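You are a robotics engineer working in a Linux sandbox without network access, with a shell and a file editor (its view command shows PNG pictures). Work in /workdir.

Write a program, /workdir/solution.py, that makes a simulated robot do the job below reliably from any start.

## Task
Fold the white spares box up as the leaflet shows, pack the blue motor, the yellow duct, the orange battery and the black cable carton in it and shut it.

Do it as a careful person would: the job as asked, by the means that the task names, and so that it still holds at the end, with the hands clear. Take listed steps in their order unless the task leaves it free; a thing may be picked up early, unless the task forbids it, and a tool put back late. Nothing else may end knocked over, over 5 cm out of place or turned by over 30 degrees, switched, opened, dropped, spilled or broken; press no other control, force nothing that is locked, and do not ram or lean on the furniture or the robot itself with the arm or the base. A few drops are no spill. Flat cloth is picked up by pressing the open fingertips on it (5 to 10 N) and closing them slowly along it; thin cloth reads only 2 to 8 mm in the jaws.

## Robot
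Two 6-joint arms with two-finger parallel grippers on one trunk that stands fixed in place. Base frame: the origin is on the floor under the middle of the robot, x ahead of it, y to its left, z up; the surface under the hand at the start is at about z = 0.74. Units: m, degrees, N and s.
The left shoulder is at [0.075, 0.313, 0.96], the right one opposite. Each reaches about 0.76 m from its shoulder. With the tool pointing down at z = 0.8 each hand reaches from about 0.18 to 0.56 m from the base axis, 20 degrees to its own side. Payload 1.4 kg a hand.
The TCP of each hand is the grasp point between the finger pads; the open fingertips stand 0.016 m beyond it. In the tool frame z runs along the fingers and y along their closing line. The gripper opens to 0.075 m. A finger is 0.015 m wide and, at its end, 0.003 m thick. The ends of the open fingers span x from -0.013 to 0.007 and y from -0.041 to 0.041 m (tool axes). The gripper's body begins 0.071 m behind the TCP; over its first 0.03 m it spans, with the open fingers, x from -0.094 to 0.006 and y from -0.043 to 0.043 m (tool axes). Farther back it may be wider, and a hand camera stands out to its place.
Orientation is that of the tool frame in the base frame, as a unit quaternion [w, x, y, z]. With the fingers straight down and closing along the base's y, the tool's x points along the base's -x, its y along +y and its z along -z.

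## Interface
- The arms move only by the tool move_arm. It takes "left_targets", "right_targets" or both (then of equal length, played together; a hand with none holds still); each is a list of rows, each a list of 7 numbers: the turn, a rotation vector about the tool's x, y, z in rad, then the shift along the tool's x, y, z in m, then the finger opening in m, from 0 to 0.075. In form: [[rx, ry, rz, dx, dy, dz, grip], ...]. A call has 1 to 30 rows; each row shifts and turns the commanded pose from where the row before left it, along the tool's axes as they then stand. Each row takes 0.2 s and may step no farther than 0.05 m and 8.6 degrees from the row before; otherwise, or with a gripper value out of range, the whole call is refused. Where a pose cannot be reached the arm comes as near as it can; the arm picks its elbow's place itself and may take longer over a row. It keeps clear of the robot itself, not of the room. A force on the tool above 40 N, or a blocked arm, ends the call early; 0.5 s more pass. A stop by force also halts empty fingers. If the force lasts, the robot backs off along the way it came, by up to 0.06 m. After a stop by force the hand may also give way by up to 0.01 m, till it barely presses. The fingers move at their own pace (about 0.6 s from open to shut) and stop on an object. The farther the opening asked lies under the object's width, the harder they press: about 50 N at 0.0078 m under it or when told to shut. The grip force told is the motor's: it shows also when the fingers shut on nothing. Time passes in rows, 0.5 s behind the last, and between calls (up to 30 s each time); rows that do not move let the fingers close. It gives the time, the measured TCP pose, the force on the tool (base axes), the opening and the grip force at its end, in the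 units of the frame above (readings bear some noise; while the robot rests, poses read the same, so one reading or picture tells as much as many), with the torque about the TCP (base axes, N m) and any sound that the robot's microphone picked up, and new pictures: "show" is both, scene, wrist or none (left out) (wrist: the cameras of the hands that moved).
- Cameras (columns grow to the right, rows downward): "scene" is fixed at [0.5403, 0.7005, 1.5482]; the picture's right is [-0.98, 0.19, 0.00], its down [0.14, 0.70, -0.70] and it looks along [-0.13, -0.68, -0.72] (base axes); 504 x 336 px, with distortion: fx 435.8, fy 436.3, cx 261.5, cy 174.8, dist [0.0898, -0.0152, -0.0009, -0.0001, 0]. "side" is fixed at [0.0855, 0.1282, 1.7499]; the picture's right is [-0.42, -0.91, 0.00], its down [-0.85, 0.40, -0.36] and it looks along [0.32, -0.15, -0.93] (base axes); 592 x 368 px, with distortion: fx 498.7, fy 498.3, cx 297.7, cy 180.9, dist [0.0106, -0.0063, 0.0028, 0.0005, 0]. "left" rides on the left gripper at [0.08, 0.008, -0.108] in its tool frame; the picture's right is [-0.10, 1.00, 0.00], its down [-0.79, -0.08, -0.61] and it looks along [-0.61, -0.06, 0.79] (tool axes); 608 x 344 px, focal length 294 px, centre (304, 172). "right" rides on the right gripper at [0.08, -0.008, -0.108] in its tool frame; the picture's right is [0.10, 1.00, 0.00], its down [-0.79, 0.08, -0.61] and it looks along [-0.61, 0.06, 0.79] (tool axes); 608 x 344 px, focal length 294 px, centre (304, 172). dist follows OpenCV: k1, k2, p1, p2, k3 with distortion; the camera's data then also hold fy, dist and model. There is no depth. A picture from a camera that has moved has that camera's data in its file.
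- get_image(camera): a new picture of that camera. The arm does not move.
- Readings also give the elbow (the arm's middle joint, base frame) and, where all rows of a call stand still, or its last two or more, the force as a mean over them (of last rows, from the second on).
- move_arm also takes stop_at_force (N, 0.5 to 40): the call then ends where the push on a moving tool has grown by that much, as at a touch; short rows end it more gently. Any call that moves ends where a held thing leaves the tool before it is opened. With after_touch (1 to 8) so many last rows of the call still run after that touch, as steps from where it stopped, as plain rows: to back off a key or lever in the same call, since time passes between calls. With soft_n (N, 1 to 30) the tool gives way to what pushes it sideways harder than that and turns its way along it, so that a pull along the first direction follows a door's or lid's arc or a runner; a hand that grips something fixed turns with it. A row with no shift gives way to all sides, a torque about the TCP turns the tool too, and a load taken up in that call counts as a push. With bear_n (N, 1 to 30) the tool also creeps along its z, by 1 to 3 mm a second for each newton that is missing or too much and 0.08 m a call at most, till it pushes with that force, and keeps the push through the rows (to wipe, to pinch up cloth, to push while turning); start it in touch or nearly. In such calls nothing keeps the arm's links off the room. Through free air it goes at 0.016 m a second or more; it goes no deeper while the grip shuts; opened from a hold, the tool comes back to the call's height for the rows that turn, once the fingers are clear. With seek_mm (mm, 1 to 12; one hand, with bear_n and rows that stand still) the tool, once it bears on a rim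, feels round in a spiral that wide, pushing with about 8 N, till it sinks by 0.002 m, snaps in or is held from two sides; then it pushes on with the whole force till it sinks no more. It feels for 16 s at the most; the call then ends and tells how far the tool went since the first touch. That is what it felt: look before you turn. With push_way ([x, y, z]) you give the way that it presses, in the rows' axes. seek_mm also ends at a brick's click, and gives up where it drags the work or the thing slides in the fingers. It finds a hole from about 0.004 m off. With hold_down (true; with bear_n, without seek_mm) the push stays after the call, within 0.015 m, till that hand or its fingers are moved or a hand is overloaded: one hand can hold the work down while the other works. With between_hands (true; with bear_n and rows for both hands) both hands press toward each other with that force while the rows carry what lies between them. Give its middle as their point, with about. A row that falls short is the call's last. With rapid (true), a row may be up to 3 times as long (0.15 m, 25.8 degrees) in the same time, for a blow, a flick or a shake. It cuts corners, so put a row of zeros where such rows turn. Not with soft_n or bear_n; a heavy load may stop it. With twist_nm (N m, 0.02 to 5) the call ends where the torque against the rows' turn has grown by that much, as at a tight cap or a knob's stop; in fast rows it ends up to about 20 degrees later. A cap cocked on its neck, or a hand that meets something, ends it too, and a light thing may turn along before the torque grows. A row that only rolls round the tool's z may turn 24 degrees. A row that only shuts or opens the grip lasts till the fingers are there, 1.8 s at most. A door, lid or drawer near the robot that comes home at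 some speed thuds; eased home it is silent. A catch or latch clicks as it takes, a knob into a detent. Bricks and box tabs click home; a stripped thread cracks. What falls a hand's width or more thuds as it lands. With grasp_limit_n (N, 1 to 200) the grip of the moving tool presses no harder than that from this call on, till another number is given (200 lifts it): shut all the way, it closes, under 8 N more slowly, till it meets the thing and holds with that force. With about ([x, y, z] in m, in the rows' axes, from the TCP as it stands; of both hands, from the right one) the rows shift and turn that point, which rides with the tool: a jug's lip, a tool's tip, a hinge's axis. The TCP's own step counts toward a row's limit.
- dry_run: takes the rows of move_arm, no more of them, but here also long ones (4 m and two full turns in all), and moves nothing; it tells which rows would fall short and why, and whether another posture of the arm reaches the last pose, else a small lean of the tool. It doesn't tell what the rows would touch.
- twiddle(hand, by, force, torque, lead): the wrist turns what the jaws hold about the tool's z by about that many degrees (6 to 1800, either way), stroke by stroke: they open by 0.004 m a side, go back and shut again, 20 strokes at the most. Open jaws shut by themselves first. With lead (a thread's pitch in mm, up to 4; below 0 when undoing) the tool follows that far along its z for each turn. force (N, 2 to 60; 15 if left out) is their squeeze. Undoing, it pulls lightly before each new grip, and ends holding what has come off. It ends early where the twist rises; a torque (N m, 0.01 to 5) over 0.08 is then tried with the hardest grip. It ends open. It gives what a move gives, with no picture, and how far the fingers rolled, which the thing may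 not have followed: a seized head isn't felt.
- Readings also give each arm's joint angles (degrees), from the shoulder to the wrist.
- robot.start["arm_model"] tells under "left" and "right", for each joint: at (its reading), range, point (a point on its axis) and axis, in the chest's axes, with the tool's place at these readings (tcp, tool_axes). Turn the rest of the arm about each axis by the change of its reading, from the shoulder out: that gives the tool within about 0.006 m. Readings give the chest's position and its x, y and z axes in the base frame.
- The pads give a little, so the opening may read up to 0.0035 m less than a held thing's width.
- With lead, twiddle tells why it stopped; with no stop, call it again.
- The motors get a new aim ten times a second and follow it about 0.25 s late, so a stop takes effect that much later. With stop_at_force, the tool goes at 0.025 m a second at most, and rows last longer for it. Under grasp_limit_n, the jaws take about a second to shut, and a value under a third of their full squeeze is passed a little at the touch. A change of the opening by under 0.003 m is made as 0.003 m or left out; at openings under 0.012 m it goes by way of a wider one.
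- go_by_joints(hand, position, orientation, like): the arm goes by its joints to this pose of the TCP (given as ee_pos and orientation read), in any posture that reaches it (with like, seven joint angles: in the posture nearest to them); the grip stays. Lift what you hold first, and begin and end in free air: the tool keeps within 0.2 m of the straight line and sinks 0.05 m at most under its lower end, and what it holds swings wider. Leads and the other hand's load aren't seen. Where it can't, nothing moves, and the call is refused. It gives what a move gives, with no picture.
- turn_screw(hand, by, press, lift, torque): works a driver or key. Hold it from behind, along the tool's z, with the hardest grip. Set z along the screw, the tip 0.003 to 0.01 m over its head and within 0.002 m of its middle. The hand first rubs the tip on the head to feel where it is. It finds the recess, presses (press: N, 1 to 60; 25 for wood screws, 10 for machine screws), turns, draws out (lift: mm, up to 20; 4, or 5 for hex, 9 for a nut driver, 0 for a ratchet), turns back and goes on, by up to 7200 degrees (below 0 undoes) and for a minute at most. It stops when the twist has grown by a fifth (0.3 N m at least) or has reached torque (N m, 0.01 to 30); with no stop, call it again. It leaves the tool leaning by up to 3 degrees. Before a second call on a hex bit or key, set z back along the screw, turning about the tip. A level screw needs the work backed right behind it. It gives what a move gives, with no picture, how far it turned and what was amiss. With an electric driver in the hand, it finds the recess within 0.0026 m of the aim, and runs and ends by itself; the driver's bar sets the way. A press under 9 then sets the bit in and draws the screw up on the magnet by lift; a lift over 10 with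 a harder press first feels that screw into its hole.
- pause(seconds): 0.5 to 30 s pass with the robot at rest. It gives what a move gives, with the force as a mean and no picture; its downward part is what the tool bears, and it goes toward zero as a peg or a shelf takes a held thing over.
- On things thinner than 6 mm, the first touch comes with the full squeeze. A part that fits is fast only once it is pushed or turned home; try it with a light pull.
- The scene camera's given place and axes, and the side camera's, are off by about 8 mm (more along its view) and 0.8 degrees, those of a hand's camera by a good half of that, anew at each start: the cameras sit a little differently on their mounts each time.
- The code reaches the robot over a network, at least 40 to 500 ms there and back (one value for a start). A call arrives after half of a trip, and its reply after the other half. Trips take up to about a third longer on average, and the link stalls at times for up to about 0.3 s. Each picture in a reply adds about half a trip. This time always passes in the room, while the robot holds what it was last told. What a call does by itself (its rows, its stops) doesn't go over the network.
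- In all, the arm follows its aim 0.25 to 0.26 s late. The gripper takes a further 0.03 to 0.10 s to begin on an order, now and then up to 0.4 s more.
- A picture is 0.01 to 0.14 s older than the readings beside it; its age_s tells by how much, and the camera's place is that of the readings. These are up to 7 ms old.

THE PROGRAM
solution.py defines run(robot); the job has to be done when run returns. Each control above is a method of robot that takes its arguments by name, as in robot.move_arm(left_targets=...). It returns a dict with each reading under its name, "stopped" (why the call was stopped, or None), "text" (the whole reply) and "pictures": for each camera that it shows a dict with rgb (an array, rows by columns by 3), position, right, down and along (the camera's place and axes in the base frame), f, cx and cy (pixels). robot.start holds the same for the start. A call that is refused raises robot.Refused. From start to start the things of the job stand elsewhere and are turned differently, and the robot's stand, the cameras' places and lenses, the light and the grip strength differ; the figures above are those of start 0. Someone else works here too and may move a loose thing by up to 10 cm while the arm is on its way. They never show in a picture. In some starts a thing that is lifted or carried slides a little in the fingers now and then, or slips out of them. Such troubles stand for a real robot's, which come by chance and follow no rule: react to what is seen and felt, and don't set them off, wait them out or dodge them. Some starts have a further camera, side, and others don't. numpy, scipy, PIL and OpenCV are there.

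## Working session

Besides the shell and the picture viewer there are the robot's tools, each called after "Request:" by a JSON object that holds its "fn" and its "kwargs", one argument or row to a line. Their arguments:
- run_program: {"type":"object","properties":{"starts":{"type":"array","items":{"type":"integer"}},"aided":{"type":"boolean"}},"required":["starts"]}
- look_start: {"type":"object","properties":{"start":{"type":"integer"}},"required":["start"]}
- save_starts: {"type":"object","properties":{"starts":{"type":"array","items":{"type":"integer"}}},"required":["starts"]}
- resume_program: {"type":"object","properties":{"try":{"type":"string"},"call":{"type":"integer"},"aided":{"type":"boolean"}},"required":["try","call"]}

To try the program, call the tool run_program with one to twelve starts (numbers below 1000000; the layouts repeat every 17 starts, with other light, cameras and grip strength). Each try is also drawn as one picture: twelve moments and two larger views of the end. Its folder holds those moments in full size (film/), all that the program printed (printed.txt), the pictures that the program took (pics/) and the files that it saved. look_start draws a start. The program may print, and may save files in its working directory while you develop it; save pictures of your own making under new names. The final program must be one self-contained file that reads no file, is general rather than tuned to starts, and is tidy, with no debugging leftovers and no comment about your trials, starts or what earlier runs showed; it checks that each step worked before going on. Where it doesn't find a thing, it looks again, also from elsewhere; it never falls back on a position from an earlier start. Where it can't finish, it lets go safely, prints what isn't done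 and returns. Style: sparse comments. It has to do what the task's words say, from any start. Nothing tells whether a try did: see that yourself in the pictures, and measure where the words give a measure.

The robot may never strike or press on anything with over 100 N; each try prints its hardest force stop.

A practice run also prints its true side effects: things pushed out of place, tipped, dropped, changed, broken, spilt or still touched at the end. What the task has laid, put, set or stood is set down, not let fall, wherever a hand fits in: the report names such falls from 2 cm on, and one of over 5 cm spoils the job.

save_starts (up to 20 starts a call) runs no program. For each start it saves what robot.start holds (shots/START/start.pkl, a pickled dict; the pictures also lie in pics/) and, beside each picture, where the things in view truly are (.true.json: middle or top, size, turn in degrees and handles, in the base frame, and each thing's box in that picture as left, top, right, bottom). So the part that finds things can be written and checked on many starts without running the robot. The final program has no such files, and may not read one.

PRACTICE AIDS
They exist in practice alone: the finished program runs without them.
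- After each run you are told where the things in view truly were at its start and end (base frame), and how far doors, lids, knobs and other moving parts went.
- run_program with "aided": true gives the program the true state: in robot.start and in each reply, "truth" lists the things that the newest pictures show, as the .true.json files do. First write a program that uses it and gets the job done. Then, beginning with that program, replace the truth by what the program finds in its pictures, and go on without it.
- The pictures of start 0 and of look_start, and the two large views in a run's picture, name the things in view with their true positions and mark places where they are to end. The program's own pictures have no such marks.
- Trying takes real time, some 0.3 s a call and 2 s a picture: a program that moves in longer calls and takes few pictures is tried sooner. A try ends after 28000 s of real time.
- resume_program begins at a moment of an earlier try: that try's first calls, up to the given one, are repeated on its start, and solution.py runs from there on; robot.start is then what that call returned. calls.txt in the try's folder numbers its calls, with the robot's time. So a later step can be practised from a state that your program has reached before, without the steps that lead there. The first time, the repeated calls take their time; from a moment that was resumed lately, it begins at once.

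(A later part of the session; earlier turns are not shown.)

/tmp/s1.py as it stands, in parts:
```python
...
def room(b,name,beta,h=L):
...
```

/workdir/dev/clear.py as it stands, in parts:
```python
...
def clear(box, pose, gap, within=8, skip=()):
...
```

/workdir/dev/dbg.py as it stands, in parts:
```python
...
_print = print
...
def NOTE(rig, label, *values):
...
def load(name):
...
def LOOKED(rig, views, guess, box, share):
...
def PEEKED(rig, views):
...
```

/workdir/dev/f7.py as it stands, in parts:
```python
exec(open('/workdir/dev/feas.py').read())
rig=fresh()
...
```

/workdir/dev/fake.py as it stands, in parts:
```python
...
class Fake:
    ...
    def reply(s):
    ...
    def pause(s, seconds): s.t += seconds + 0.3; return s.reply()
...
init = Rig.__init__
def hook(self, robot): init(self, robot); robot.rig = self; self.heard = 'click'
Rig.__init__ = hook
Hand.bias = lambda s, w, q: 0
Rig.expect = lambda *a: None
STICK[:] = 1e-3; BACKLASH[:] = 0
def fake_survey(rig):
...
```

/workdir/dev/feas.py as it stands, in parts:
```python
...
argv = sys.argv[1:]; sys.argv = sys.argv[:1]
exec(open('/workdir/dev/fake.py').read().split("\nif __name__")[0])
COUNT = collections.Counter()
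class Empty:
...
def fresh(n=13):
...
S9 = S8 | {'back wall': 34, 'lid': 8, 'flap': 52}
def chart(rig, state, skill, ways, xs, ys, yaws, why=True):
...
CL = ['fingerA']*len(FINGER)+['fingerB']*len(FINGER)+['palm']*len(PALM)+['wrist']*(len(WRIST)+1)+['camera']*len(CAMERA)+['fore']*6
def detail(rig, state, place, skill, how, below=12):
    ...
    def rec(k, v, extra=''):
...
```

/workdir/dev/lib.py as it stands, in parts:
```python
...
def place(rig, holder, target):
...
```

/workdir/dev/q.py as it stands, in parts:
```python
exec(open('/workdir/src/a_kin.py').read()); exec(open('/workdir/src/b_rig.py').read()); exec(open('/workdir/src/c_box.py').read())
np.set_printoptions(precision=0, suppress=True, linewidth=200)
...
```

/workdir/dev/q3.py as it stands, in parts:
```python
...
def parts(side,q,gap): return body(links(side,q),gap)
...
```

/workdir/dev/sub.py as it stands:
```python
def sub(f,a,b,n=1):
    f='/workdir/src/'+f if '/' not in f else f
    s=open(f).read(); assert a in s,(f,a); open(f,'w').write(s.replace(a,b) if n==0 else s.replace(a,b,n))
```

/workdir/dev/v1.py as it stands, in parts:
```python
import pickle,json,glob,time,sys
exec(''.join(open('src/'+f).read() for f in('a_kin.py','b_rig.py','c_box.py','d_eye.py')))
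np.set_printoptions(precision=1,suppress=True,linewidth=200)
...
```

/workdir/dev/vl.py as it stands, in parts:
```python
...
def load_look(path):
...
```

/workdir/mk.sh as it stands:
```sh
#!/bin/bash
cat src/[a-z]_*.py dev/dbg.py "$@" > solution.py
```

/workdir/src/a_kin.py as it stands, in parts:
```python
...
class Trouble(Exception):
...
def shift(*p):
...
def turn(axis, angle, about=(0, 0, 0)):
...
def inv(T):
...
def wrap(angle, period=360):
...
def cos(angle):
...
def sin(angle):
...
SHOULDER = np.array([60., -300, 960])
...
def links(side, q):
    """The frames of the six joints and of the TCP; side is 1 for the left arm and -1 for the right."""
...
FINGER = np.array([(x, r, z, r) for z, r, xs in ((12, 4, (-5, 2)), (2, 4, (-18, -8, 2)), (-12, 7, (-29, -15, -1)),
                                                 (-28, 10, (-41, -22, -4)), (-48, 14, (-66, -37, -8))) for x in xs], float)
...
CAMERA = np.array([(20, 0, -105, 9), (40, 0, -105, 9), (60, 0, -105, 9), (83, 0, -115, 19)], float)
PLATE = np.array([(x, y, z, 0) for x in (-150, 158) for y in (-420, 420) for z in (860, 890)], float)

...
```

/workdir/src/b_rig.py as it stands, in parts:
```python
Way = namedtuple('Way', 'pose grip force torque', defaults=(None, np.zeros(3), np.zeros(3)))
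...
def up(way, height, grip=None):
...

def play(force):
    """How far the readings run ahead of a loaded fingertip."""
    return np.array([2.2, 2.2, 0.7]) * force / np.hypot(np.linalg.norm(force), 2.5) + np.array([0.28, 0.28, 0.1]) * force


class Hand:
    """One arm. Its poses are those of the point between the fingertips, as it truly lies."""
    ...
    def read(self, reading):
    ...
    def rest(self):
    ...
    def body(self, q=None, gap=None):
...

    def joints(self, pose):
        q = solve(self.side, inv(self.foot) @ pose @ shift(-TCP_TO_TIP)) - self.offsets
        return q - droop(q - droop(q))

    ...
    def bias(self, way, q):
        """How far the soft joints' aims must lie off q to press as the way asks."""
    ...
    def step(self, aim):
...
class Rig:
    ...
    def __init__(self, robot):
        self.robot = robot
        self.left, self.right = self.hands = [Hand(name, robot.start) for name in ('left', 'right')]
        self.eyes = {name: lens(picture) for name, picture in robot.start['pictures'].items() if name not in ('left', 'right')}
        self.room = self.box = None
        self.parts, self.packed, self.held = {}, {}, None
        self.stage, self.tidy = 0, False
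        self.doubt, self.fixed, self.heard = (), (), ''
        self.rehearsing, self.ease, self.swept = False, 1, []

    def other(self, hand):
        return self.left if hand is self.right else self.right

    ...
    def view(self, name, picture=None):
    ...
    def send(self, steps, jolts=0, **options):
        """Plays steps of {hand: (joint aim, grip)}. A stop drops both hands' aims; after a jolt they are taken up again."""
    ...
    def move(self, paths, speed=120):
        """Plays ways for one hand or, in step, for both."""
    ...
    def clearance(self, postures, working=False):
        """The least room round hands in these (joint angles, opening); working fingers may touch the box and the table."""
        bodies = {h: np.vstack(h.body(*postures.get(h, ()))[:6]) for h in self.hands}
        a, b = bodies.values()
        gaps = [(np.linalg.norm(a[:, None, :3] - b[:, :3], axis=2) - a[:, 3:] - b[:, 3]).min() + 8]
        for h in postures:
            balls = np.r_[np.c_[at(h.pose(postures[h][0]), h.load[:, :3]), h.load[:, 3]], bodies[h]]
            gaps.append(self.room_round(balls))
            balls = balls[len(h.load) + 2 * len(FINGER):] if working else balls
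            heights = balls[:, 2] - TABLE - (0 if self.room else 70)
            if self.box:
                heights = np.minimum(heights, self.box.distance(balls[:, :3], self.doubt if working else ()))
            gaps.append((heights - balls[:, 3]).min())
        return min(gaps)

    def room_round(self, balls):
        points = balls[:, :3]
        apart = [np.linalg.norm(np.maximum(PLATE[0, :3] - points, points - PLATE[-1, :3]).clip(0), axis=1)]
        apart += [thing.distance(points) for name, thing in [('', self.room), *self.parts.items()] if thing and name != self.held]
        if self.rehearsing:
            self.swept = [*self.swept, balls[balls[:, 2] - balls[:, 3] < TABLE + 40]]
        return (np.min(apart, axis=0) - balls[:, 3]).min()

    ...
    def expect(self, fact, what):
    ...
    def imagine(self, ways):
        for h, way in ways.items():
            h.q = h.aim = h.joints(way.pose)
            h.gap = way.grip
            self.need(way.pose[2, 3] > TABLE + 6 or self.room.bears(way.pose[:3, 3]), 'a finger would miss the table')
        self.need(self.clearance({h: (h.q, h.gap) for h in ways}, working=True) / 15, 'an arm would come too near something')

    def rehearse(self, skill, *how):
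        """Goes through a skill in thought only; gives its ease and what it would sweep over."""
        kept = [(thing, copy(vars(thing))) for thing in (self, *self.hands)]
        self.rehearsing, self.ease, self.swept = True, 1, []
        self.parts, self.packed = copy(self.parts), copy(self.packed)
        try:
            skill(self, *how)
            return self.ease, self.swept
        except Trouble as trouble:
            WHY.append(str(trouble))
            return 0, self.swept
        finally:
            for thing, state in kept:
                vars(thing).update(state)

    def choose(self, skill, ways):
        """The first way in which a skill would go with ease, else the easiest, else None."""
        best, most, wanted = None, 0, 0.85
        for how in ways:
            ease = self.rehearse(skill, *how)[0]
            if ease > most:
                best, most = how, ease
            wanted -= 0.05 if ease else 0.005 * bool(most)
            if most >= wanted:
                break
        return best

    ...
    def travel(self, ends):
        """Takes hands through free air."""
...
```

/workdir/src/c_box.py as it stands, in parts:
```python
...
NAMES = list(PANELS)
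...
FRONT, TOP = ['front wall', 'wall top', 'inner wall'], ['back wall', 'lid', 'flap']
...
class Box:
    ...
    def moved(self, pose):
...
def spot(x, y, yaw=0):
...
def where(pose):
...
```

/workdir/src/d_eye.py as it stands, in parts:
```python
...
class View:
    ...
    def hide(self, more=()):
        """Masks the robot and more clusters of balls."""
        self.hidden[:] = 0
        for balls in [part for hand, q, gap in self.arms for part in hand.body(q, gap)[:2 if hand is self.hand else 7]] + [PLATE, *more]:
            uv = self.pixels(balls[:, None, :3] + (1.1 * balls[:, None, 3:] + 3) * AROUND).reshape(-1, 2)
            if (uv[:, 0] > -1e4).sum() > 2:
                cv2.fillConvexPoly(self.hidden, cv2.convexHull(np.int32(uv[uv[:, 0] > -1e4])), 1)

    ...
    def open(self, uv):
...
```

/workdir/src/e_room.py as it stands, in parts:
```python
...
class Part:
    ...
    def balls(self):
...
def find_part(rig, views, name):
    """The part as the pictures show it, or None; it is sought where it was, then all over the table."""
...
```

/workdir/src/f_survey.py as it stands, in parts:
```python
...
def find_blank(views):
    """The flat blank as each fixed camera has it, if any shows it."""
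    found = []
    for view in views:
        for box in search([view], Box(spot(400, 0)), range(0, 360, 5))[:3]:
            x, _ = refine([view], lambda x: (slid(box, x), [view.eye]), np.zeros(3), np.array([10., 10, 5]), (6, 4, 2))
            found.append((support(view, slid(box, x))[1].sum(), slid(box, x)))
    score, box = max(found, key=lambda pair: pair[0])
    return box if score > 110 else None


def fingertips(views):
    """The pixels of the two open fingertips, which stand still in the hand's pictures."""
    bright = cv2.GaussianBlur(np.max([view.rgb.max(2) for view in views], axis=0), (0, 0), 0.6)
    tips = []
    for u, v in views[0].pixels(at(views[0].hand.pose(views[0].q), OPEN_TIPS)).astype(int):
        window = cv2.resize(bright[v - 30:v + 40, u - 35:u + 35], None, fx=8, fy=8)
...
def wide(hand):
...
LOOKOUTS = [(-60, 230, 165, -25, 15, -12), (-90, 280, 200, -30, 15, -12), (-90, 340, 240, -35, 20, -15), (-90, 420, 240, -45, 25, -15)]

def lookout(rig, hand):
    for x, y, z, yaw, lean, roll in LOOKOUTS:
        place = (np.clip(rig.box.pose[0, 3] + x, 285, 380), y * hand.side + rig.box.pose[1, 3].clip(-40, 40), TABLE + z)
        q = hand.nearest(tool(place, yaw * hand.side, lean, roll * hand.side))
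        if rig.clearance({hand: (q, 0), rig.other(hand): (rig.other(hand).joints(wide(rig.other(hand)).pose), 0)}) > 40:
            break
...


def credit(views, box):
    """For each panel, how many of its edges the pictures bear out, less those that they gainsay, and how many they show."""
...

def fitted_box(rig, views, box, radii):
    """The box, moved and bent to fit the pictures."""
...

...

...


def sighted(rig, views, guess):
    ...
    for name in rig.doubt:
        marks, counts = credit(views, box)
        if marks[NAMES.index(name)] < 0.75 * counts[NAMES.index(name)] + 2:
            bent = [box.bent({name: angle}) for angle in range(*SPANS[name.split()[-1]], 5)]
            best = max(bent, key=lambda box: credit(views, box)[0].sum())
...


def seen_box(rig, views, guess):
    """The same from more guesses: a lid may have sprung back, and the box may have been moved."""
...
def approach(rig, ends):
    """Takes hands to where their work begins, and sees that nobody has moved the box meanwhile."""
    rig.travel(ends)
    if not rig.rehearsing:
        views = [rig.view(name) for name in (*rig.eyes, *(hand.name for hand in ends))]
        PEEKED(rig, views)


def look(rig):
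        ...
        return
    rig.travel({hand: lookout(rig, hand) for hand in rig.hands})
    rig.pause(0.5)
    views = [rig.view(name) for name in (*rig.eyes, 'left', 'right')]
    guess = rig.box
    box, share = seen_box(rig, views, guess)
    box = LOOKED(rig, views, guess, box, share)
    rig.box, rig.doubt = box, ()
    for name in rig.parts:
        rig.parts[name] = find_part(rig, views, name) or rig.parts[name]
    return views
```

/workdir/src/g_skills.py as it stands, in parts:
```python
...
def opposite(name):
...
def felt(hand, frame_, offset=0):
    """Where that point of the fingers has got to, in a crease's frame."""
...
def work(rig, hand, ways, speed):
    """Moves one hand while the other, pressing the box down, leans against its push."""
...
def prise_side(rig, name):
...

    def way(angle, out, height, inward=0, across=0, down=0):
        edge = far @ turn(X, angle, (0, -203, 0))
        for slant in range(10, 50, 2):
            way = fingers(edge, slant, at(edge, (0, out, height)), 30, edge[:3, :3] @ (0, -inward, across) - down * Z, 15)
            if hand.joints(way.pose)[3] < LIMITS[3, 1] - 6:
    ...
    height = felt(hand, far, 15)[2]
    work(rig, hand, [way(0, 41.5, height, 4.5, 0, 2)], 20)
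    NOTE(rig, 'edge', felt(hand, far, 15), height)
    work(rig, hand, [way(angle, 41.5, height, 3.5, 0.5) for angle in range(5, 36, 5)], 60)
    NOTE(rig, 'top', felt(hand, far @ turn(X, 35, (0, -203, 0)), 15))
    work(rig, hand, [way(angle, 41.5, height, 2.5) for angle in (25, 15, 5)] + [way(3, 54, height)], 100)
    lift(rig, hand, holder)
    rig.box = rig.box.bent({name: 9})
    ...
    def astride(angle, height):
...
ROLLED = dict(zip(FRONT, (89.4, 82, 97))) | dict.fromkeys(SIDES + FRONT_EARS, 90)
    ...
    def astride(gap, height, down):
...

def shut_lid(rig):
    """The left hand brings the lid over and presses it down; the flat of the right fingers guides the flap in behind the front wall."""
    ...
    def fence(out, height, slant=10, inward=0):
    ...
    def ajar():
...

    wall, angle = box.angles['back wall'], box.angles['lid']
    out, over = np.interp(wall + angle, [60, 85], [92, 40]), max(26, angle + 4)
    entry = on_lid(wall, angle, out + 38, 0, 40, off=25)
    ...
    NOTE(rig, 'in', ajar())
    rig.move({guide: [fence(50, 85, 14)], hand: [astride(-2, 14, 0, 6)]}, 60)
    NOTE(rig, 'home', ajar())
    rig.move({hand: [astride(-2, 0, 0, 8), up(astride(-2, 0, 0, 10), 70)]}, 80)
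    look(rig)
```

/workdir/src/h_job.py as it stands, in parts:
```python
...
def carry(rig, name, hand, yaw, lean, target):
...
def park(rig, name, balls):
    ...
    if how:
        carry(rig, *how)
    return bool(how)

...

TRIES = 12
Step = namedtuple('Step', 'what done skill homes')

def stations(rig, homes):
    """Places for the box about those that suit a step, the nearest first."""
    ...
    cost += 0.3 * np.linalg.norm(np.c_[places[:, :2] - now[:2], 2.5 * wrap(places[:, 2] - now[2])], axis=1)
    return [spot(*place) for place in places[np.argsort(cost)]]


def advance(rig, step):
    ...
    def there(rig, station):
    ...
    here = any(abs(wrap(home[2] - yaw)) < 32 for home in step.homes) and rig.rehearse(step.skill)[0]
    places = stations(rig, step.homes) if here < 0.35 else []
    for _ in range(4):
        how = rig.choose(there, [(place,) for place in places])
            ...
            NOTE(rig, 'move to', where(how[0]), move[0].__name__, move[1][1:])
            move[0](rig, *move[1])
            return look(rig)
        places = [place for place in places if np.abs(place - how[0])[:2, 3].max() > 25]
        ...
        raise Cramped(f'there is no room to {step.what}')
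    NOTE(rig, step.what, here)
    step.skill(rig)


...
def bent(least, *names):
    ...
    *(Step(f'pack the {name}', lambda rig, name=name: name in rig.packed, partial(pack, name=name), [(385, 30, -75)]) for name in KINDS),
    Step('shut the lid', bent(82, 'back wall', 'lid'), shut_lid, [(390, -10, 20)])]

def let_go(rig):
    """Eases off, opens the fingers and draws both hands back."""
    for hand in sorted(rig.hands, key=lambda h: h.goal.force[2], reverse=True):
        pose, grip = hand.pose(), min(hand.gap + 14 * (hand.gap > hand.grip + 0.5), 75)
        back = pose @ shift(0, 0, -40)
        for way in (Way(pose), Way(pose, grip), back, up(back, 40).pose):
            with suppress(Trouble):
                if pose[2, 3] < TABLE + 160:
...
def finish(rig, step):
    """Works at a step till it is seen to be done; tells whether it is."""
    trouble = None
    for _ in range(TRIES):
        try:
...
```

```bash
cd /workdir; export OMP_NUM_THREADS=1 OPENBLAS_NUM_THREADS=1; cat dev/vl.py | head -30; cat > dev/vp.py <<'E'
"""peek statistics"""
exec(open('/workdir/dev/vl.py').read().split("\nif __name__")[0])
from multiprocessing import Pool
def one(path):
    rig,views,guess,box,true=load_look(path)
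    if true is None or np.abs(where(inv(true.pose)@guess.pose)).max()>5: return None
    if not hasattr(rig,'fixed'): rig.fixed=()
    rng=np.random.default_rng(len(path)+int(rig.reply['time'])); out=[]
    views=[v for v in views if v.name!='side']
    for d in (0,8,15,30,60):
        a=rng.uniform(0,360); g=guess.moved(shift(d*cos(a),d*sin(a),0)@guess.pose)
        b=fitted_box(rig,views,g,(7,4,2)); m,c=credit(views,b)
        off=where(inv(g.pose)@b.pose)
        out+=[100*m.sum()/(c.sum()+20),np.hypot(*off[:2]),abs(off[2])]
    return path,rig.stage,np.array(out)
paths=sorted(p for g in sys.argv[1:] for p in glob.glob(g))
with Pool(2) as P: R=[r for r in P.map(one,paths) if r]
A=np.array([r[2] for r in R]); _print(len(R))
for q in (0,2,10,50,90,98,100): _print(q,np.percentile(A,q,axis=0))
for p,s,o in R:
    if o[0]<50 or o[1]>4: _print(p[5:],s,o[:3])
for k in range(1,5): _print(k,'missed',np.mean((A[:,3*k]>35)&(A[:,3*k+1]<5)&(A[:,3*k+2]<2.5)))
E
time python3 dev/vp.py 'runs/059_start*/peek*'
```

```text
exec(open('/workdir/dev/v2.py').read().split("\nif __name__")[0])
def load_look(path):
    rig,packed,guess,box,truth=load(path); TRUTH.clear(); TRUTH.update(truth)
    views=[]
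    for name,pic,arms in packed:
        for h,(q,g) in zip(rig.hands,arms): h.q,h.gap=q,g
        views.append(_view(rig,name,pic))
    true=None
    if 'white spares box' in TRUTH and hasattr(rig,'gauge'):
        true=true_box(); true=true.moved(rig.gauge@true.pose)
    return rig,views,guess,box,true
def crop(view,box,zoom=2,size=(640,400)):
    uv=view.pixels(box.rim()); uv=uv[uv[:,0]>-1e3]; H,W=view.white.shape
    lo=np.clip(uv.min(0)-10,0,(W-40,H-40)).astype(int); hi=np.clip(uv.max(0)+10,lo+40,(W,H)).astype(int)
    z=min(size[0]/(hi[0]-lo[0]),size[1]/(hi[1]-lo[1]),4)
    I=view.rgb[...,::-1]*(1-0.3*view.hidden[...,None]*[0,1,1]); I=cv2.resize(np.uint8(I[lo[1]:hi[1],lo[0]:hi[0]]),None,fx=z,fy=z,interpolation=cv2.INTER_CUBIC)
    e=edges(view,box); s=support(view,box,2)[1]
    for u,k in zip(e.uv,s): cv2.circle(I,tuple(np.int32((u-lo+.5)*z)),1,(0,255,0) if k>0 else (0,0,255),-1)
    return I
if __name__=='__main__':
    rig,views,guess,box,true=load_look(sys.argv[1])
    b={'true':true,'est':box,'guess':guess}[sys.argv[2]]
    b=fitted_box(rig,views,b,(3,2)) if sys.argv[2]!='guess' else b
    cv2.imwrite('/workdir/v/a.png',tile([crop(v,b) for v in views],2))
    for name in sys.argv[3:]:
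        name=next(k for k,v in SHORT.items() if v==name)
        for a in range(*SPANS[name.split()[-1]],10):
            m,c=credit(views,b.bent({name:a})); _print(a,round(m.sum()),round(m[NAMES.index(name)]),c[NAMES.index(name)],end=' | ')
        _print()
225
0 [ 14.7   0.1   0.   22.8   2.5   0.  -20.    2.1   0.  -60.8   0.8   0.  -71.7   0.3   0. ]
2 [ 35.3   0.2   0.   40.2   5.2   0.   18.3   6.7   0.  -51.6   2.7   0.  -61.1   1.5   0. ]
10 [ 60.    0.4   0.   59.3   6.5   0.   46.5  12.3   0.  -36.6   5.8   0.  -54.4   3.3   0.1]
50 [ 81.2   1.1   0.1  80.9   8.    0.1  79.2  14.8   0.1   8.4  14.8   0.3 -40.9   9.8   0.9]
90 [ 95.2   2.6   0.3  95.2   9.4   0.3  95.2  16.    0.4  93.5  29.3   2.2 -14.5  20.4   3.1]
98 [95.8  3.9  0.5 95.8 10.9  0.6 95.8 16.8  0.9 95.3 30.   4.5  8.  23.5  4.7]
100 [96.   6.1  0.8 96.  11.9  0.8 96.  18.1  3.6 95.8 30.3  5.4 17.1 25.6  8. ]
059_start0/peek_00626.3.pkl 6 [76.1  4.4  0.8]
059_start0/peek_00665.1.pkl 7 [39.7  0.6  0.8]
059_start0/peek_00731.4.pkl 8 [47.8  1.3  0.4]
059_start0/peek_00794.3.pkl 9 [65.6  4.3  0.3]
059_start0/peek_01078.9.pkl 14 [14.7  6.1  0.2]
059_start1/peek_00658.3.pkl 7 [40.6  0.1  0.2]
059_start1/peek_00729.3.pkl 8 [42.4  0.6  0.4]
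059_start1/peek_01034.4.pkl 14 [45.   0.8  0.1]
059_start1/peek_01081.9.pkl 14 [28.6  3.2  0.2]
059_start15/peek_00939.7.pkl 9 [30.9  1.2  0.2]
059_start3/peek_01128.2.pkl 14 [27.7  3.9  0.3]
059_start4/peek_01044.8.pkl 9 [47.4  1.7  0.2]
059_start4/peek_01347.9.pkl 14 [31.3  5.1  0.6]
1 missed 0.0044444444444444444
2 missed 0.0044444444444444444
3 missed 0.0
4 missed 0.0
real	1m18.687s
user	2m30.872s
sys	0m1.232s
```

```bash
cd /workdir; cp -r src bak/src_1850; cat > /tmp/ed.py <<'E'
exec(open('/workdir/dev/sub.py').read())
sub('a_kin.py', "PLATE = np.array([(x, y, z, 0) for x in (-150, 158) for y in (-420, 420) for z in (860, 890)], float)",
 "TRUNK = np.array([(x, y, z, 0) for x in (-150, 160) for y in (-435, 435) for z in (772, 853)], float)")
open('/workdir/src/a_kin.py','a').write('''

def between(a, b):
    return (np.linalg.norm(a[:, None, :3] - b[:, :3], axis=2) - a[:, 3:] - b[:, 3]).min()


def from_trunk(points):
    return np.minimum(np.linalg.norm(np.maximum(TRUNK[0, :3] - points, points - TRUNK[-1, :3]).clip(0), axis=1),
                      np.linalg.norm(np.abs(points) - np.abs(SHOULDER) + 25 * Z, axis=1) - 62)
''')
sub('d_eye.py', "[PLATE, *more]", "[TRUNK, *more]")
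sub('b_rig.py', '''    def joints(self, pose):''', '''    def told(self, q=None, gap=None):
        """The arm where its aim lies; this is what the robot keeps clear of itself."""
        aim = self.aim if q is None else q + self.aim - self.q
        return np.vstack(body(links(self.side, aim), self.gap if gap is None else gap)[:6])

    def joints(self, pose):''')
sub('b_rig.py', '''        a, b = bodies.values()
        gaps = [(np.linalg.norm(a[:, None, :3] - b[:, :3], axis=2) - a[:, 3:] - b[:, 3]).min() + 8]
        for h in postures:
''', '''        told = {h: h.told(*postures.get(h, ())) for h in self.hands}
        gaps = [between(*bodies.values()) + 8, between(*told.values()) - 14]
        for h in postures:
            gaps.append((from_trunk(told[h][:, :3]) - told[h][:, 3]).min() - 9)
''')
sub('b_rig.py', '''        apart = [np.linalg.norm(np.maximum(PLATE[0, :3] - points, points - PLATE[-1, :3]).clip(0), axis=1)]
''', '''        apart = [from_trunk(points)]
''')
sub('b_rig.py', '''            h.q = h.aim = h.joints(way.pose)
            h.gap = way.grip
''', '''            h.q, h.gap = h.joints(way.pose), way.grip
            h.aim = h.q + h.bias(way, h.q) if way.force.any() else h.q
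''')
sub('b_rig.py', '''        self.rehearsing, self.ease, self.swept = False, 1, []

''', '''        self.rehearsing, self.ease, self.swept = False, 1, []
        self.failed, self.tried = [], []

''')
sub('b_rig.py', '''            ease = self.rehearse(skill, *how)[0]
''', '''            ease = self.rehearse(skill, *how)[0] * 0.3 ** self.failed.count(gist(how))
''')
sub('b_rig.py', '''        skill(self, *how)

    def route''', '''        self.attempt(skill, how)

    def attempt(self, skill, how):
        """A way that goes wrong is noted, so that another is preferred next time."""
        try:
            skill(self, *how)
        except Trouble:
            self.failed = self.failed + [gist(how)]
            raise

    def route''')
sub('b_rig.py', '''def play(force):''', '''def gist(how):
    return [round(v / 12) if isinstance(v, float) else v for v in how if not isinstance(v, (list, np.ndarray))]


def play(force):''')
sub('h_job.py', "        carry(rig, *how)\n", "        rig.attempt(carry, how)\n")
sub('h_job.py', "            move[0](rig, *move[1])\n", "            rig.attempt(*move)\n")
sub('h_job.py', '''    return [spot(*place) for place in places[np.argsort(cost)]]
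''', '''    return [spot(*place) for place in places[np.argsort(cost)] if not stale(rig, place)]
''')
sub('h_job.py', '''def stations(rig, homes):''', '''def stale(rig, place):
    """Whether the step has been tried twice with the box about there."""
    return sum(np.hypot(*(place - old)[:2]) < 25 and abs(wrap(place[2] - old[2])) < 8 for old in rig.tried) > 1


def stations(rig, homes):''')
sub('h_job.py', '''    places = stations(rig, step.homes) if here < 0.35 else []
''', '''    here *= 0.1 if stale(rig, where(rig.box.pose)) else 1
    places = stations(rig, step.homes) if here < 0.35 else []
''')
sub('h_job.py', '''    NOTE(rig, step.what, here)
''', '''    NOTE(rig, step.what, here)
    rig.tried = rig.tried + [where(rig.box.pose)] * (not rig.rehearsing)
''')
sub('h_job.py', '''    trouble = None
    for _ in range(TRIES):''', '''    trouble, rig.failed, rig.tried = None, [], []
    for _ in range(TRIES):''')
sub('h_job.py', "TRIES = 12", "TRIES = 16")
sub('h_job.py', '''    Step('shut the lid', bent(82, 'back wall', 'lid'), shut_lid, [(390, -10, 20)])]''',
'''    Step('shut the lid', lambda rig: tucked(rig.box, 8), shut_lid, [(390, -10, 20)])]''')
sub('g_skills.py', '''def shut_lid(rig):''', '''def tucked(box, ajar):
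    """Whether the flap is in and the lid no farther ajar than that."""
    wall, lid, flap = (box.angles[name] for name in TOP)
    return wall > 88 - ajar and wall + lid > 180 - ajar and flap > 45


def shut_lid(rig):''')
sub('g_skills.py', '''    wall, angle = box.angles['back wall'], box.angles['lid']
''', '''    def press_home():
        rig.move({hand: [astride(-2, 14, 0, 6)]}, 60)
        NOTE(rig, 'home', ajar())
        rig.move({hand: [astride(-2, 0, 0, 8), up(astride(-2, 0, 0, 10), 70)]}, 80)
        look(rig)

    wall, angle = box.angles['back wall'], box.angles['lid']
    if tucked(box, 16):
        approach(rig, {hand: up(astride(16, 0, 0, 10), 50), guide: wide(guide)})
        rig.doubt, rig.box = TOP, box.bent(dict.fromkeys(TOP, 90))
        rig.move({hand: [astride(16, 0, 0, 10), astride(8, 10, 0, 4)]}, 60)
        return press_home()
''')
sub('g_skills.py', '''    rig.move({guide: [fence(50, 85, 14)], hand: [astride(-2, 14, 0, 6)]}, 60)
    NOTE(rig, 'home', ajar())
    rig.move({hand: [astride(-2, 0, 0, 8), up(astride(-2, 0, 0, 10), 70)]}, 80)
    look(rig)''', '''    rig.move({guide: [fence(50, 85, 14)], hand: [astride(2, 14, 0, 4)]}, 60)
    press_home()''')
sub('h_job.py', '''    for hand in sorted(rig.hands, key=lambda h: h.goal.force[2], reverse=True):
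        pose, grip = hand.pose(), min(hand.gap + 14 * (hand.gap > hand.grip + 0.5), 75)
        back = pose @ shift(0, 0, -40)
        for way in (Way(pose), Way(pose, grip), back, up(back, 40).pose):
''', '''    order = sorted(rig.hands, key=lambda h: h.goal.force[2], reverse=True)
    with suppress(Trouble):
        rig.send([{h: (h.aim + t * (h.motors - h.aim), h.grip) for h in rig.hands} for t in (0.3, 0.6, 0.8, 1)])
    for hand in order:
        hand.rest()
        pose, grip = hand.pose(), min(hand.gap + 14 * (hand.gap > hand.grip + 0.5), 75)
        back = pose @ shift(0, 0, -40)
        for way in (Way(pose, grip), back, up(back, 40).pose):
''')
sub('f_survey.py', '''    if not rig.rehearsing:
        views = [rig.view(name) for name in (*rig.eyes, *(hand.name for hand in ends))]
        PEEKED(rig, views)
''', '''    if not rig.rehearsing and 'moved' not in rig.failed:
        views = [rig.view(name) for name in (*rig.eyes, *(hand.name for hand in ends))]
        PEEKED(rig, views)
        box = fitted_box(rig, views, rig.box, (7, 4, 2))
        x, y, yaw = where(inv(rig.box.pose) @ box.pose)
        if np.hypot(x, y) > 6.5 or abs(yaw) > 2.5 or borne_out(views, box) < 0.1:
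            rig.failed = rig.failed + ['moved']
            raise Trouble('the box is not where it was')
''')
sub('f_survey.py', '''def fitted_box(rig''', '''def borne_out(views, box):
    marks, counts = credit(views, box)
    return marks.sum() / (counts.sum() + 20)


def fitted_box(rig''')
sub('f_survey.py', '''    marks, counts = credit(views, box)
    return box, marks.sum() / (counts.sum() + 20)
''', '''    return box, borne_out(views, box)
''')
sub('f_survey.py', '''def lookout(rig, hand):
    for x, y, z, yaw, lean, roll in LOOKOUTS:
''', '''def lookout(rig, hand, first):
    for x, y, z, yaw, lean, roll in LOOKOUTS[first:]:
''')
sub('f_survey.py', '''    rig.travel({hand: lookout(rig, hand) for hand in rig.hands})
    rig.pause(0.5)
    views = [rig.view(name) for name in (*rig.eyes, 'left', 'right')]
    guess = rig.box
    box, share = seen_box(rig, views, guess)
    box = LOOKED(rig, views, guess, box, share)
    rig.box, rig.doubt = box, ()
''', '''    found = []
    for first in (0, 2):
        rig.travel({hand: lookout(rig, hand, first) for hand in rig.hands})
        rig.pause(0.5)
        views = [rig.view(name) for name in (*rig.eyes, 'left', 'right')]
        found.append(seen_box(rig, views, rig.box))
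        found[-1] = LOOKED(rig, views, rig.box, *found[-1]), found[-1][1]
        if found[-1][1] > 0.45:
            break
        rig.doubt = [name for name in NAMES[1:] if name not in rig.fixed]
    box, share = max(found, key=lambda pair: pair[1])
    rig.expect(share > 0.25, 'the box cannot be made out')
    rig.box, rig.doubt = box, ()
''')
sub('f_survey.py', '''        rig.parts[name] = find_part(rig, views, name) or rig.parts[name]
    return views
''', '''        rig.parts[name] = find_part(rig, views, name) or rig.parts[name]
''')
sub('g_skills.py', '''    def way(angle, out, height, inward=0, across=0, down=0):
        edge = far @ turn(X, angle, (0, -203, 0))
        for slant in range(10, 50, 2):
''', '''    hooked = rig.box.angles[opposite(name)] >= 5
    out, firm = (34, 1.5) if hooked else (41.5, 5)

    def way(angle, out, height, inward=0, across=0, down=0):
        edge = far @ turn(X, angle, (0, -203, 0))
        for slant in np.arange(12, 60, 2) + hooked * (16 + angle / 2):
''')
sub('g_skills.py', '''    work(rig, hand, [way(0, 41.5, height, 4.5, 0, 2)], 20)
    NOTE(rig, 'edge', felt(hand, far, 15), height)
    work(rig, hand, [way(angle, 41.5, height, 3.5, 0.5) for angle in range(5, 36, 5)], 60)
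    NOTE(rig, 'top', felt(hand, far @ turn(X, 35, (0, -203, 0)), 15))
    work(rig, hand, [way(angle, 41.5, height, 2.5) for angle in (25, 15, 5)] + [way(3, 54, height)], 100)
''', '''    work(rig, hand, [way(0, out, height, firm + 1, 0, 2)], 20)
    NOTE(rig, 'edge', felt(hand, far, 15), height)
    for angles in ((2,), (5,), (9, 13), (20, 27, 35)):
        work(rig, hand, [way(angle, out, height, firm * (1 - angle / 120), 0.5) for angle in angles], 60)
    NOTE(rig, 'top', felt(hand, far @ turn(X, 35, (0, -203, 0)), 15))
    work(rig, hand, [way(angle, out, height, firm / 2) for angle in (25, 15, 5)] + [way(3, 54, height)], 100)
''')
E
python3 /tmp/ed.py; grep -n "PLATE" -r src dev/dbg.py dev/fake.py dev/feas.py dev/cheat.py; sed -i 's/lookout(rig, hand) for/lookout(rig, hand, 0) for/' dev/fake.py dev/cheat.py; cat dev/cheat.py | head -20; sed -n '/^def prise_side/,/^def tip_box/p' src/g_skills.py
```

```text
dev/feas.py:64:            d = np.linalg.norm(np.maximum(PLATE[0, :3] - P[:, :3], P[:, :3] - PLATE[-1, :3]).clip(0), axis=1) - P[:, 3]; rec(h.name + ' plate', d.min(), CL[d.argmin()])
DBG.update(cheat=True)
def prise_side(rig, name):
    """Holds a side flap down and tips the rest of the blank up by the far edge, which leaves the flap a little raised."""
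    crease, far = rig.box.hinge(name), rig.box.hinge(opposite(name))
    hand, holder, hold = rig.facing(far), rig.facing(crease), fingers(crease, 15, at(crease, (0, 21, 1.5)))

    hooked = rig.box.angles[opposite(name)] >= 5
    out, firm = (34, 1.5) if hooked else (41.5, 5)

    def way(angle, out, height, inward=0, across=0, down=0):
        edge = far @ turn(X, angle, (0, -203, 0))
        for slant in np.arange(12, 60, 2) + hooked * (16 + angle / 2):
            way = fingers(edge, slant, at(edge, (0, out, height)), 30, edge[:3, :3] @ (0, -inward, across) - down * Z, 15)
            if hand.joints(way.pose)[3] < LIMITS[3, 1] - 6:
                return way
        return way

    approach(rig, {hand: up(way(0, 50, 0), 65), holder: up(hold, 65)})
    rig.doubt = SIDES
    press(rig, {holder: hold}, 20)
    close_in(rig, hand, way(0, 50, 6))
    rig.move({hand: [way(0, 50, -1.5), way(0, 49, -1.5, down=5)]}, 25)
    height = felt(hand, far, 15)[2]
    work(rig, hand, [way(0, out, height, firm + 1, 0, 2)], 20)
    NOTE(rig, 'edge', felt(hand, far, 15), height)
    for angles in ((2,), (5,), (9, 13), (20, 27, 35)):
        work(rig, hand, [way(angle, out, height, firm * (1 - angle / 120), 0.5) for angle in angles], 60)
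    NOTE(rig, 'top', felt(hand, far @ turn(X, 35, (0, -203, 0)), 15))
    work(rig, hand, [way(angle, out, height, firm / 2) for angle in (25, 15, 5)] + [way(3, 54, height)], 100)
    lift(rig, hand, holder)
    rig.box = rig.box.bent({name: 9})


def tip_box(rig, name, wall, flip, lean, back):
```

```bash
cd /workdir; export OMP_NUM_THREADS=1 OPENBLAS_NUM_THREADS=1; sed -i "s/d = np.linalg.norm(np.maximum(PLATE.*axis=1) - P\[:, 3\]; rec(h.name + ' plate'/d = from_trunk(P[:, :3]) - 9 - P[:, 3]; rec(h.name + ' plate'/" dev/feas.py
python3 - <<'E'
import re
s=open('/workdir/dev/fake.py').read()
s=s.replace("Hand.bias = lambda s, w, q: 0\n","_bias = Hand.bias\nRIG = []\nHand.bias = lambda s, w, q: _bias(s, w, q) if RIG[-1].rehearsing else 0\n")
s=s.replace("robot.rig = self; self.heard","robot.rig = self; RIG.append(self); self.heard")
s=s.replace("STICK[:] = 1e-3","STICK[:] = 1e-3")
open('/workdir/dev/fake.py','w').write(s)
s=open('/workdir/dev/feas.py').read()
s=s.replace("        for h in postures:\n            P = B[h]","        a, b = (h.told(*postures.get(h, ())) for h in self.hands); D = np.linalg.norm(a[:, None, :3] - b[:, :3], axis=2) - a[:, 3:] - b[:, 3] - 14; i, j = np.unravel_index(D.argmin(), D.shape); rec('told', D.min(), (CL[i], CL[j]))\n        for h in postures:\n            P = B[h]")
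open('/workdir/dev/feas.py','w').write(s)
E
./mk.sh; (timeout 560 python3 dev/fake.py 0 1 2 3 4 5 6 7 8 > /tmp/fa.txt 2>&1 &  timeout 560 python3 dev/fake.py 9 10 11 12 13 14 15 16 > /tmp/fb.txt 2>&1; wait); cat /tmp/fa.txt /tmp/fb.txt
```

```text
     >> Trying to shut the lid: there is no room to shut the lid.
     >> Trying to shut the lid: there is no room to shut the lid.
     >> Trying to shut the lid: there is no room to shut the lid.
0 time 642 calls 318 cpu 83 {'parks': 2, 'moves': 7, 'troubles': 3}
     >> Trying to shut the lid: there is no room to shut the lid.
     >> Trying to shut the lid: there is no room to shut the lid.
     >> Trying to shut the lid: there is no room to shut the lid.
1 time 643 calls 318 cpu 76 {'parks': 2, 'moves': 7, 'troubles': 3}
     >> Trying to shut the lid: there is no room to shut the lid.
     >> Trying to shut the lid: there is no room to shut the lid.
     >> Trying to shut the lid: there is no room to shut the lid.
2 time 656 calls 329 cpu 62 {'parks': 3, 'moves': 7, 'troubles': 3}
     >> Trying to pack the black cable carton: there is no room to pack the black cable carton.
     >> Trying to shut the lid: there is no room to shut the lid.
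     >> Trying to shut the lid: there is no room to shut the lid.
3 time 643 calls 318 cpu 56 {'parks': 2, 'moves': 7, 'troubles': 3}
     >> Trying to shut the lid: there is no room to shut the lid.
     >> Trying to shut the lid: there is no room to shut the lid.
     >> Trying to shut the lid: there is no room to shut the lid.
4 time 661 calls 329 cpu 66 {'parks': 3, 'moves': 7, 'troubles': 3}
     >> Trying to shut the lid: there is no room to shut the lid.
     >> Trying to shut the lid: there is no room to shut the lid.
     >> Trying to shut the lid: there is no room to shut the lid.
5 time 684 calls 345 cpu 83 {'parks': 3, 'moves': 9, 'troubles': 3}
     >> Trying to shut the lid: there is no room to shut the lid.
     >> Trying to shut the lid: there is no room to shut the lid.
     >> Trying to shut the lid: there is no room to shut the lid.
6 time 652 calls 318 cpu 72 {'parks': 2, 'moves': 7, 'troubles': 3}
     >> Trying to shut the lid: there is no room to shut the lid.
     >> Trying to shut the lid: there is no room to shut the lid.
     >> Trying to shut the lid: there is no room to shut the lid.
9 time 659 calls 326 cpu 85 {'parks': 2, 'moves': 8, 'troubles': 3}
     >> Trying to shut the lid: there is no room to shut the lid.
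     >> Trying to shut the lid: there is no room to shut the lid.
     >> Trying to shut the lid: there is no room to shut the lid.
10 time 658 calls 326 cpu 73 {'parks': 2, 'moves': 8, 'troubles': 3}
     >> Trying to shut the lid: there is no room to shut the lid.
     >> Trying to shut the lid: there is no room to shut the lid.
     >> Trying to shut the lid: there is no room to shut the lid.
11 time 663 calls 329 cpu 67 {'parks': 3, 'moves': 7, 'troubles': 3}
     >> Trying to shut the lid: there is no room to shut the lid.
     >> Trying to shut the lid: there is no room to shut the lid.
     >> Trying to shut the lid: there is no room to shut the lid.
12 time 666 calls 329 cpu 60 {'parks': 3, 'moves': 7, 'troubles': 3}
     >> Trying to shut the lid: there is no room to shut the lid.
     >> Trying to shut the lid: there is no room to shut the lid.
     >> Trying to shut the lid: there is no room to shut the lid.
13 time 626 calls 310 cpu 67 {'parks': 2, 'moves': 6, 'troubles': 3}
     >> Trying to shut the lid: there is no room to shut the lid.
     >> Trying to shut the lid: there is no room to shut the lid.
     >> Trying to shut the lid: there is no room to shut the lid.
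14 time 655 calls 332 cpu 65 {'parks': 4, 'moves': 6, 'troubles': 3}
     >> Trying to shut the lid: there is no room to shut the lid.
     >> Trying to shut the lid: there is no room to shut the lid.
     >> Trying to shut the lid: there is no room to shut the lid.
15 time 659 calls 326 cpu 75 {'parks': 2, 'moves': 8, 'troubles': 3}
```

```bash
cd /workdir; export OMP_NUM_THREADS=1 OPENBLAS_NUM_THREADS=1; cat dev/f7.py; cat > dev/f8.py <<'E'
exec(open('/workdir/dev/feas.py').read())
rig=fresh()
for p in ((390,-10,20),(390,-10,0),(390,-10,35),(390,-10,-20)): detail(rig,S9,p,shut_lid,(),14)
E
python3 dev/f8.py
```

```text
exec(open('/workdir/dev/feas.py').read())
rig=fresh()
detail(rig,S9,(390,-10,20),shut_lid,(),below=40)
chart(rig,S9,shut_lid,[()],range(320,461,35),range(-90,61,30),(0,10,20,30,40))
shut_lid (390, -10, 20) ()
    cl:62 told -29.6 ('fingerB', 'fingerA')
shut_lid (390, -10, 0) ()
    sl:73 right joints 0.5 (array([ 27.,  31., 106.,  38.,  82., 118.]), array([  4.,  -0.,  -3., -10., -13.,   1.]))
    cl:62 told -30.5 ('fingerB', 'fingerA')
shut_lid (390, -10, 35) ()
    cl:62 told -29.8 ('fingerB', 'fingerA')
shut_lid (390, -10, -20) ()
    sl:73 left joints 6.4 (array([  2.,  59.,  49.,  86.,  51., -23.]), array([0., 0., 0., 0., 0., 0.]))
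    sl:73 right joints -72.3 (array([ 31.,  25., 116.,  32.,  84., 142.]), array([  3.,  -1.,  -5., -16.,  -9.,   1.]))
    cl:62 told -32.7 ('palm', 'fingerA')
```

```bash
cd /workdir; export OMP_NUM_THREADS=1 OPENBLAS_NUM_THREADS=1; cat > dev/q7.py <<'E'
__name__='x'; exec(open('/workdir/dev/q6.py').read())
from scipy.optimize import differential_evolution
G=['tip','fing','root','palm','w0','w1','w2','w3','motor','arm','cam','fore']
g=np.array(2*([0]*5+[1]*6+[2]*3)+[3]*16+[4,5,6,7,8]+[9]*3+[10]+[11]*6)
def table(Q,k):
    a,b=(np.vstack(body(links(s,q[k]),gp)[:6]) for s,(q,gp) in Q.items())
    D=np.linalg.norm(a[:, None, :3] - b[:, :3], axis=2) - a[:, 3:] - b[:, 3]
    return np.array([[D[g==i][:,g==j].min() for j in range(len(G))] for i in range(len(G))])
H=np.array([table(Q,i) for Q,i,why,s in S if i and 'other' in why]); F=np.array([table(Q,i-1 if i else 28) for Q,i,why,s in S if (i and 'other' in why) or why=='free'])
np.savez('/tmp/arms.npz',H=H,F=F)
m_=lambda T,v:(T-v[:,None]-v).min((1,2))
cost=lambda v:(m_(H,v).clip(0)**2).sum()*4+(m_(F,v).clip(None,0)**2).sum()
r=differential_evolution(cost,[(-40,20)]*len(G),maxiter=150,seed=0,popsize=8)
_print(dict(zip(G,r.x.round())),r.fun,np.percentile(m_(H,r.x),[0,10,50,90,99,100]),np.percentile(m_(F,r.x),[0,1,10,50]))
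E
python3 dev/q7.py
```

```text
{'tip': np.float64(-8.0), 'fing': np.float64(-13.0), 'root': np.float64(-8.0), 'palm': np.float64(-7.0), 'w0': np.float64(-12.0), 'w1': np.float64(5.0), 'w2': np.float64(-19.0), 'w3': np.float64(-4.0), 'motor': np.float64(5.0), 'arm': np.float64(-26.0), 'cam': np.float64(-12.0), 'fore': np.float64(3.0)} 42864.57380029399 [-26.8 -13.6  -3.8   4.6  15.4  17.1] [-30.5 -17.1  -9.9  -0. ]
```

```bash
cd /workdir; export OMP_NUM_THREADS=1 OPENBLAS_NUM_THREADS=1; python3 - <<'E'
exec(open('/workdir/dev/sub.py').read())
sub('b_rig.py', "between(*told.values()) - 14]", "between(*(balls[2 * len(FINGER):] for balls in told.values())) - 14]")
s=open('/workdir/dev/feas.py').read()
s=s.replace("(h.told(*postures.get(h, ())) for","(h.told(*postures.get(h, ()))[28:] for").replace("rec('told', D.min(), (CL[i], CL[j]))","rec('told', D.min(), (CL[i+28], CL[j+28]))")
open('/workdir/dev/feas.py','w').write(s)
E
./mk.sh; python3 dev/f7.py
```

```text
shut_lid (390, -10, 20) ()
    cl:69 left box 31.3 ('palm', 'flap')
    cl:62 told 0.5 ('palm', 'palm')
      yaw 0          yaw 10         yaw 20         yaw 30         yaw 40        ys [-90, -60, -30, 0, 30, 60]
 320  9 5 . . . .    5 5 6 6 . .    . . . . . .    . . . . . .    . . . . . .
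 355  8 7 . . . .    6 5 5 5 5 .    5 4 3 2 . .    2 2 . . . .    . . . . . .
 390  5 5 5 . . .    4 3 3 2 3 3    3 . . . . .    . . . . . .    . . . . . .
 425  3 3 3 2 . .    . . . . . .    . . . . . .    . . . . . .    . . . . . .
 460  . . . . . .    . . . . . .    . . . . . .    . . . . . .    . . . . . .
    [('an arm would come @shut_lid:1745', 97), ('the right hand can@shut_lid:1745', 13), ('the right hand can@approach:47', 13), ('an arm would come @approach:47', 8), ('an arm would come @shut_lid:1749', 7)]
```

```bash
cd /workdir; export OMP_NUM_THREADS=1 OPENBLAS_NUM_THREADS=1; python3 - <<'E'
exec(open('/workdir/dev/sub.py').read())
sub('b_rig.py', "between(*(balls[2 * len(FINGER):] for balls in told.values())) - 14]", "between(*(balls[2 * len(FINGER):] * (1, 1, 1, 1.2) for balls in told.values()))]")
s=open('/workdir/dev/feas.py').read()
s=s.replace("(h.told(*postures.get(h, ()))[28:] for","(h.told(*postures.get(h, ()))[28:] * (1,1,1,1.2) for").replace("b[:, 3] - 14;","b[:, 3];")
open('/workdir/dev/feas.py','w').write(s)
E
./mk.sh; python3 dev/f7.py
```

```text
shut_lid (390, -10, 20) ()
    cl:69 left box 31.3 ('palm', 'flap')
    cl:62 told 7.7 ('palm', 'palm')
      yaw 0          yaw 10         yaw 20         yaw 30         yaw 40        ys [-90, -60, -30, 0, 30, 60]
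 320  # 5 . . . .    5 5 6 7 . .    . . . . . .    . . . . . .    . . . . . .
 355  # # . . . .    # # # # 7 .    # 9 8 7 6 6    7 6 6 4 3 .    . 2 2 . . .
 390  # # 5 . . .    9 8 7 7 8 5    7 6 5 4 4 4    5 4 3 2 . .    . . . . . .
 425  7 7 5 2 . .    5 5 5 5 5 4    4 3 2 . . .    2 . . . . .    . . . . . .
 460  . 2 2 . . .    2 2 . . 2 2    . . . . . .    . . . . . .    . . . . . .
    [('an arm would come @shut_lid:1745', 80), ('the right hand can@shut_lid:1745', 16), ('the right hand can@approach:47', 13), ('an arm would come @shut_lid:1749', 8), ('an arm would come @approach:47', 8)]
```

```bash
cd /workdir; export OMP_NUM_THREADS=1 OPENBLAS_NUM_THREADS=1; sed -i 's/shut_lid, \[(390, -10, 20)\]/shut_lid, [(372, -25, 15)]/' src/h_job.py; ./mk.sh; grep -n -m3 -B12 "no room to raise the lid" runs/059_start2/log.txt | head -40 | cut -c1-170; ls runs/059_start2/state* | tail -n 14; cat > /tmp/d2.py <<'E'
exec(open('/workdir/dev/feas.py').read())
f=sorted(glob.glob('/workdir/runs/059_start2/state_*.pkl'))[-1]
rig=load(f)[0]; RIG.append(rig); rig.failed=[]; rig.tried=[]; rig.fixed=ROLLED
_print(rig.box.angles, rig.parts.keys(), [where(p.pose) for p in rig.parts.values()], rig.room.near)
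WHY.clear(); _print(rig.rehearse(raise_lid)[0], WHY)
st=dict(rig.box.angles)
detail(rig,st,where(rig.box.pose),raise_lid,())
chart(rig,st,raise_lid,[()],range(320,461,35),range(-90,61,30),(-20,-10,0,10,20))
E
python3 /tmp/d2.py
```

```text
54-  545.5 roll in the front wall 1
55-  564.0 pressed [-3.7 -6.8  0.3]
56-  579.5 look [392.  -11.6   0.9] share 0.71 off [2.2 0.4 0.1] LB 92/91 RB 92/91? FW 17/19 WT 3/1 IW 1/0
57-  592.5 pressed [-8.5  7.2 -4.5]
58-  599.3 scoop [ 4.6 80.4  4.3]
59-  604.4 curl [  6.1 -12.9  47.3] 35.0
60-  607.6 down [  5.4 -11.4  42.7]
61-  608.8 down [  6.7 -10.7  40.1]
62-  610.1 down [  9.5 -12.6  38.2]
63-  613.8 squeezed [ 3.7 -4.8 45.5] 0.00
64-  622.5 look [392.5 -11.1   1.2] share 0.57 off [2.8 2.  0.4] LB 93/91 RB 94/91? FW 100/52 WT -3/48 IW -1/12
65-== 622.5 stage 6 raise the lid | cpu 65
66:>> Trying to raise the lid: there is no room to raise the lid.
67-  635.5 look [392.6 -11.2   1.1] share 0.58 off [2.8 1.8 0.3] RF 89/92? RB 94/91? FW 100/52 WT -3/48 IW -1/12
68-  635.5 awkward ()
69:>> Trying to raise the lid: there is no room to raise the lid.
70-  642.5 look [392.5 -11.3   1.1] share 0.57 off [2.8 1.7 0.3] RF 89/92? LB 94/91 RB 94/91? FW 99/52 WT -3/48 IW -1/12
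71-  642.5 awkward ()
72:>> Trying to raise the lid: there is no room to raise the lid.
runs/059_start2/state_00515.3_45064.pkl
runs/059_start2/state_00545.5_44417.pkl
runs/059_start2/state_00622.5_44605.pkl
runs/059_start2/state_00635.5_44634.pkl
runs/059_start2/state_00642.5_44634.pkl
runs/059_start2/state_00649.4_44630.pkl
runs/059_start2/state_00656.4_44622.pkl
runs/059_start2/state_00663.2_44594.pkl
runs/059_start2/state_00670.0_44556.pkl
runs/059_start2/state_00676.9_44583.pkl
runs/059_start2/state_00684.0_44589.pkl
runs/059_start2/state_00691.3_44577.pkl
runs/059_start2/state_00698.4_44605.pkl
runs/059_start2/state_00705.6_44609.pkl
{'left side': np.float64(89.87094991099775), 'right side': np.float64(91.67981469163523), 'left front ear': np.float64(95.23742835686673), 'right front ear': np.float64(88.53379254881449), 'left back ear': np.float64(93.95710707617877), 'right back ear': np.float64(94.21772157395571), 'front wall': np.float64(99.76313256632984), 'wall top': np.float64(-4.034937503045943), 'inner wall': np.float64(-0.8618340293102924), 'back wall': np.float64(-0.2154250862903055), 'lid': np.float64(1.0327482686943634), 'left wing': np.float64(0.26681469284329884), 'right wing': np.float64(0.5079689866760779), 'flap': np.float64(-1.4668184027983844)} dict_keys(['blue motor', 'yellow duct', 'orange battery', 'black cable carton']) [array([397.8, 323.8, 165.6]), array([365.8, 421.2,  11.7]), array([ 491.8, -322.5,  153.1]), array([ 397.8, -252. ,    7.8])] 324
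0 ['an arm would come too near something']
raise_lid [392.4 -11.4   1.1] ()
    cl:69 right box 1.7 ('palm', 'inner wall')
    cl:62 told -27.4 ('palm', 'fore')
    cl:61 hands -3.9 ('fingerB', 'wrist')
      yaw -20        yaw -10        yaw 0          yaw 10         yaw 20        ys [-90, -60, -30, 0, 30, 60]
 320  . . . . . .    . . . . . .    . . . . . .    . . . . . .    . . . . . .
 355  . . . . . .    . . . . . .    . . . . . .    . . . . . .    . . . . . .
 390  . . . . . .    . . . . . .    . . . . . .    . . . . . .    . . . . . .
 425  . . . . . .    . . . . . .    . . . . . .    . . . . . .    . . . . . .
 460  . . . . . .    . . . . . .    . . . . . .    . . . . . .    . . . . . .
    [('an arm would come @raise_lid:1622', 105), ('the right hand can@approach:47', 24), ('the left hand cann@approach:47', 17), ('an arm would come @approach:47', 4)]
```

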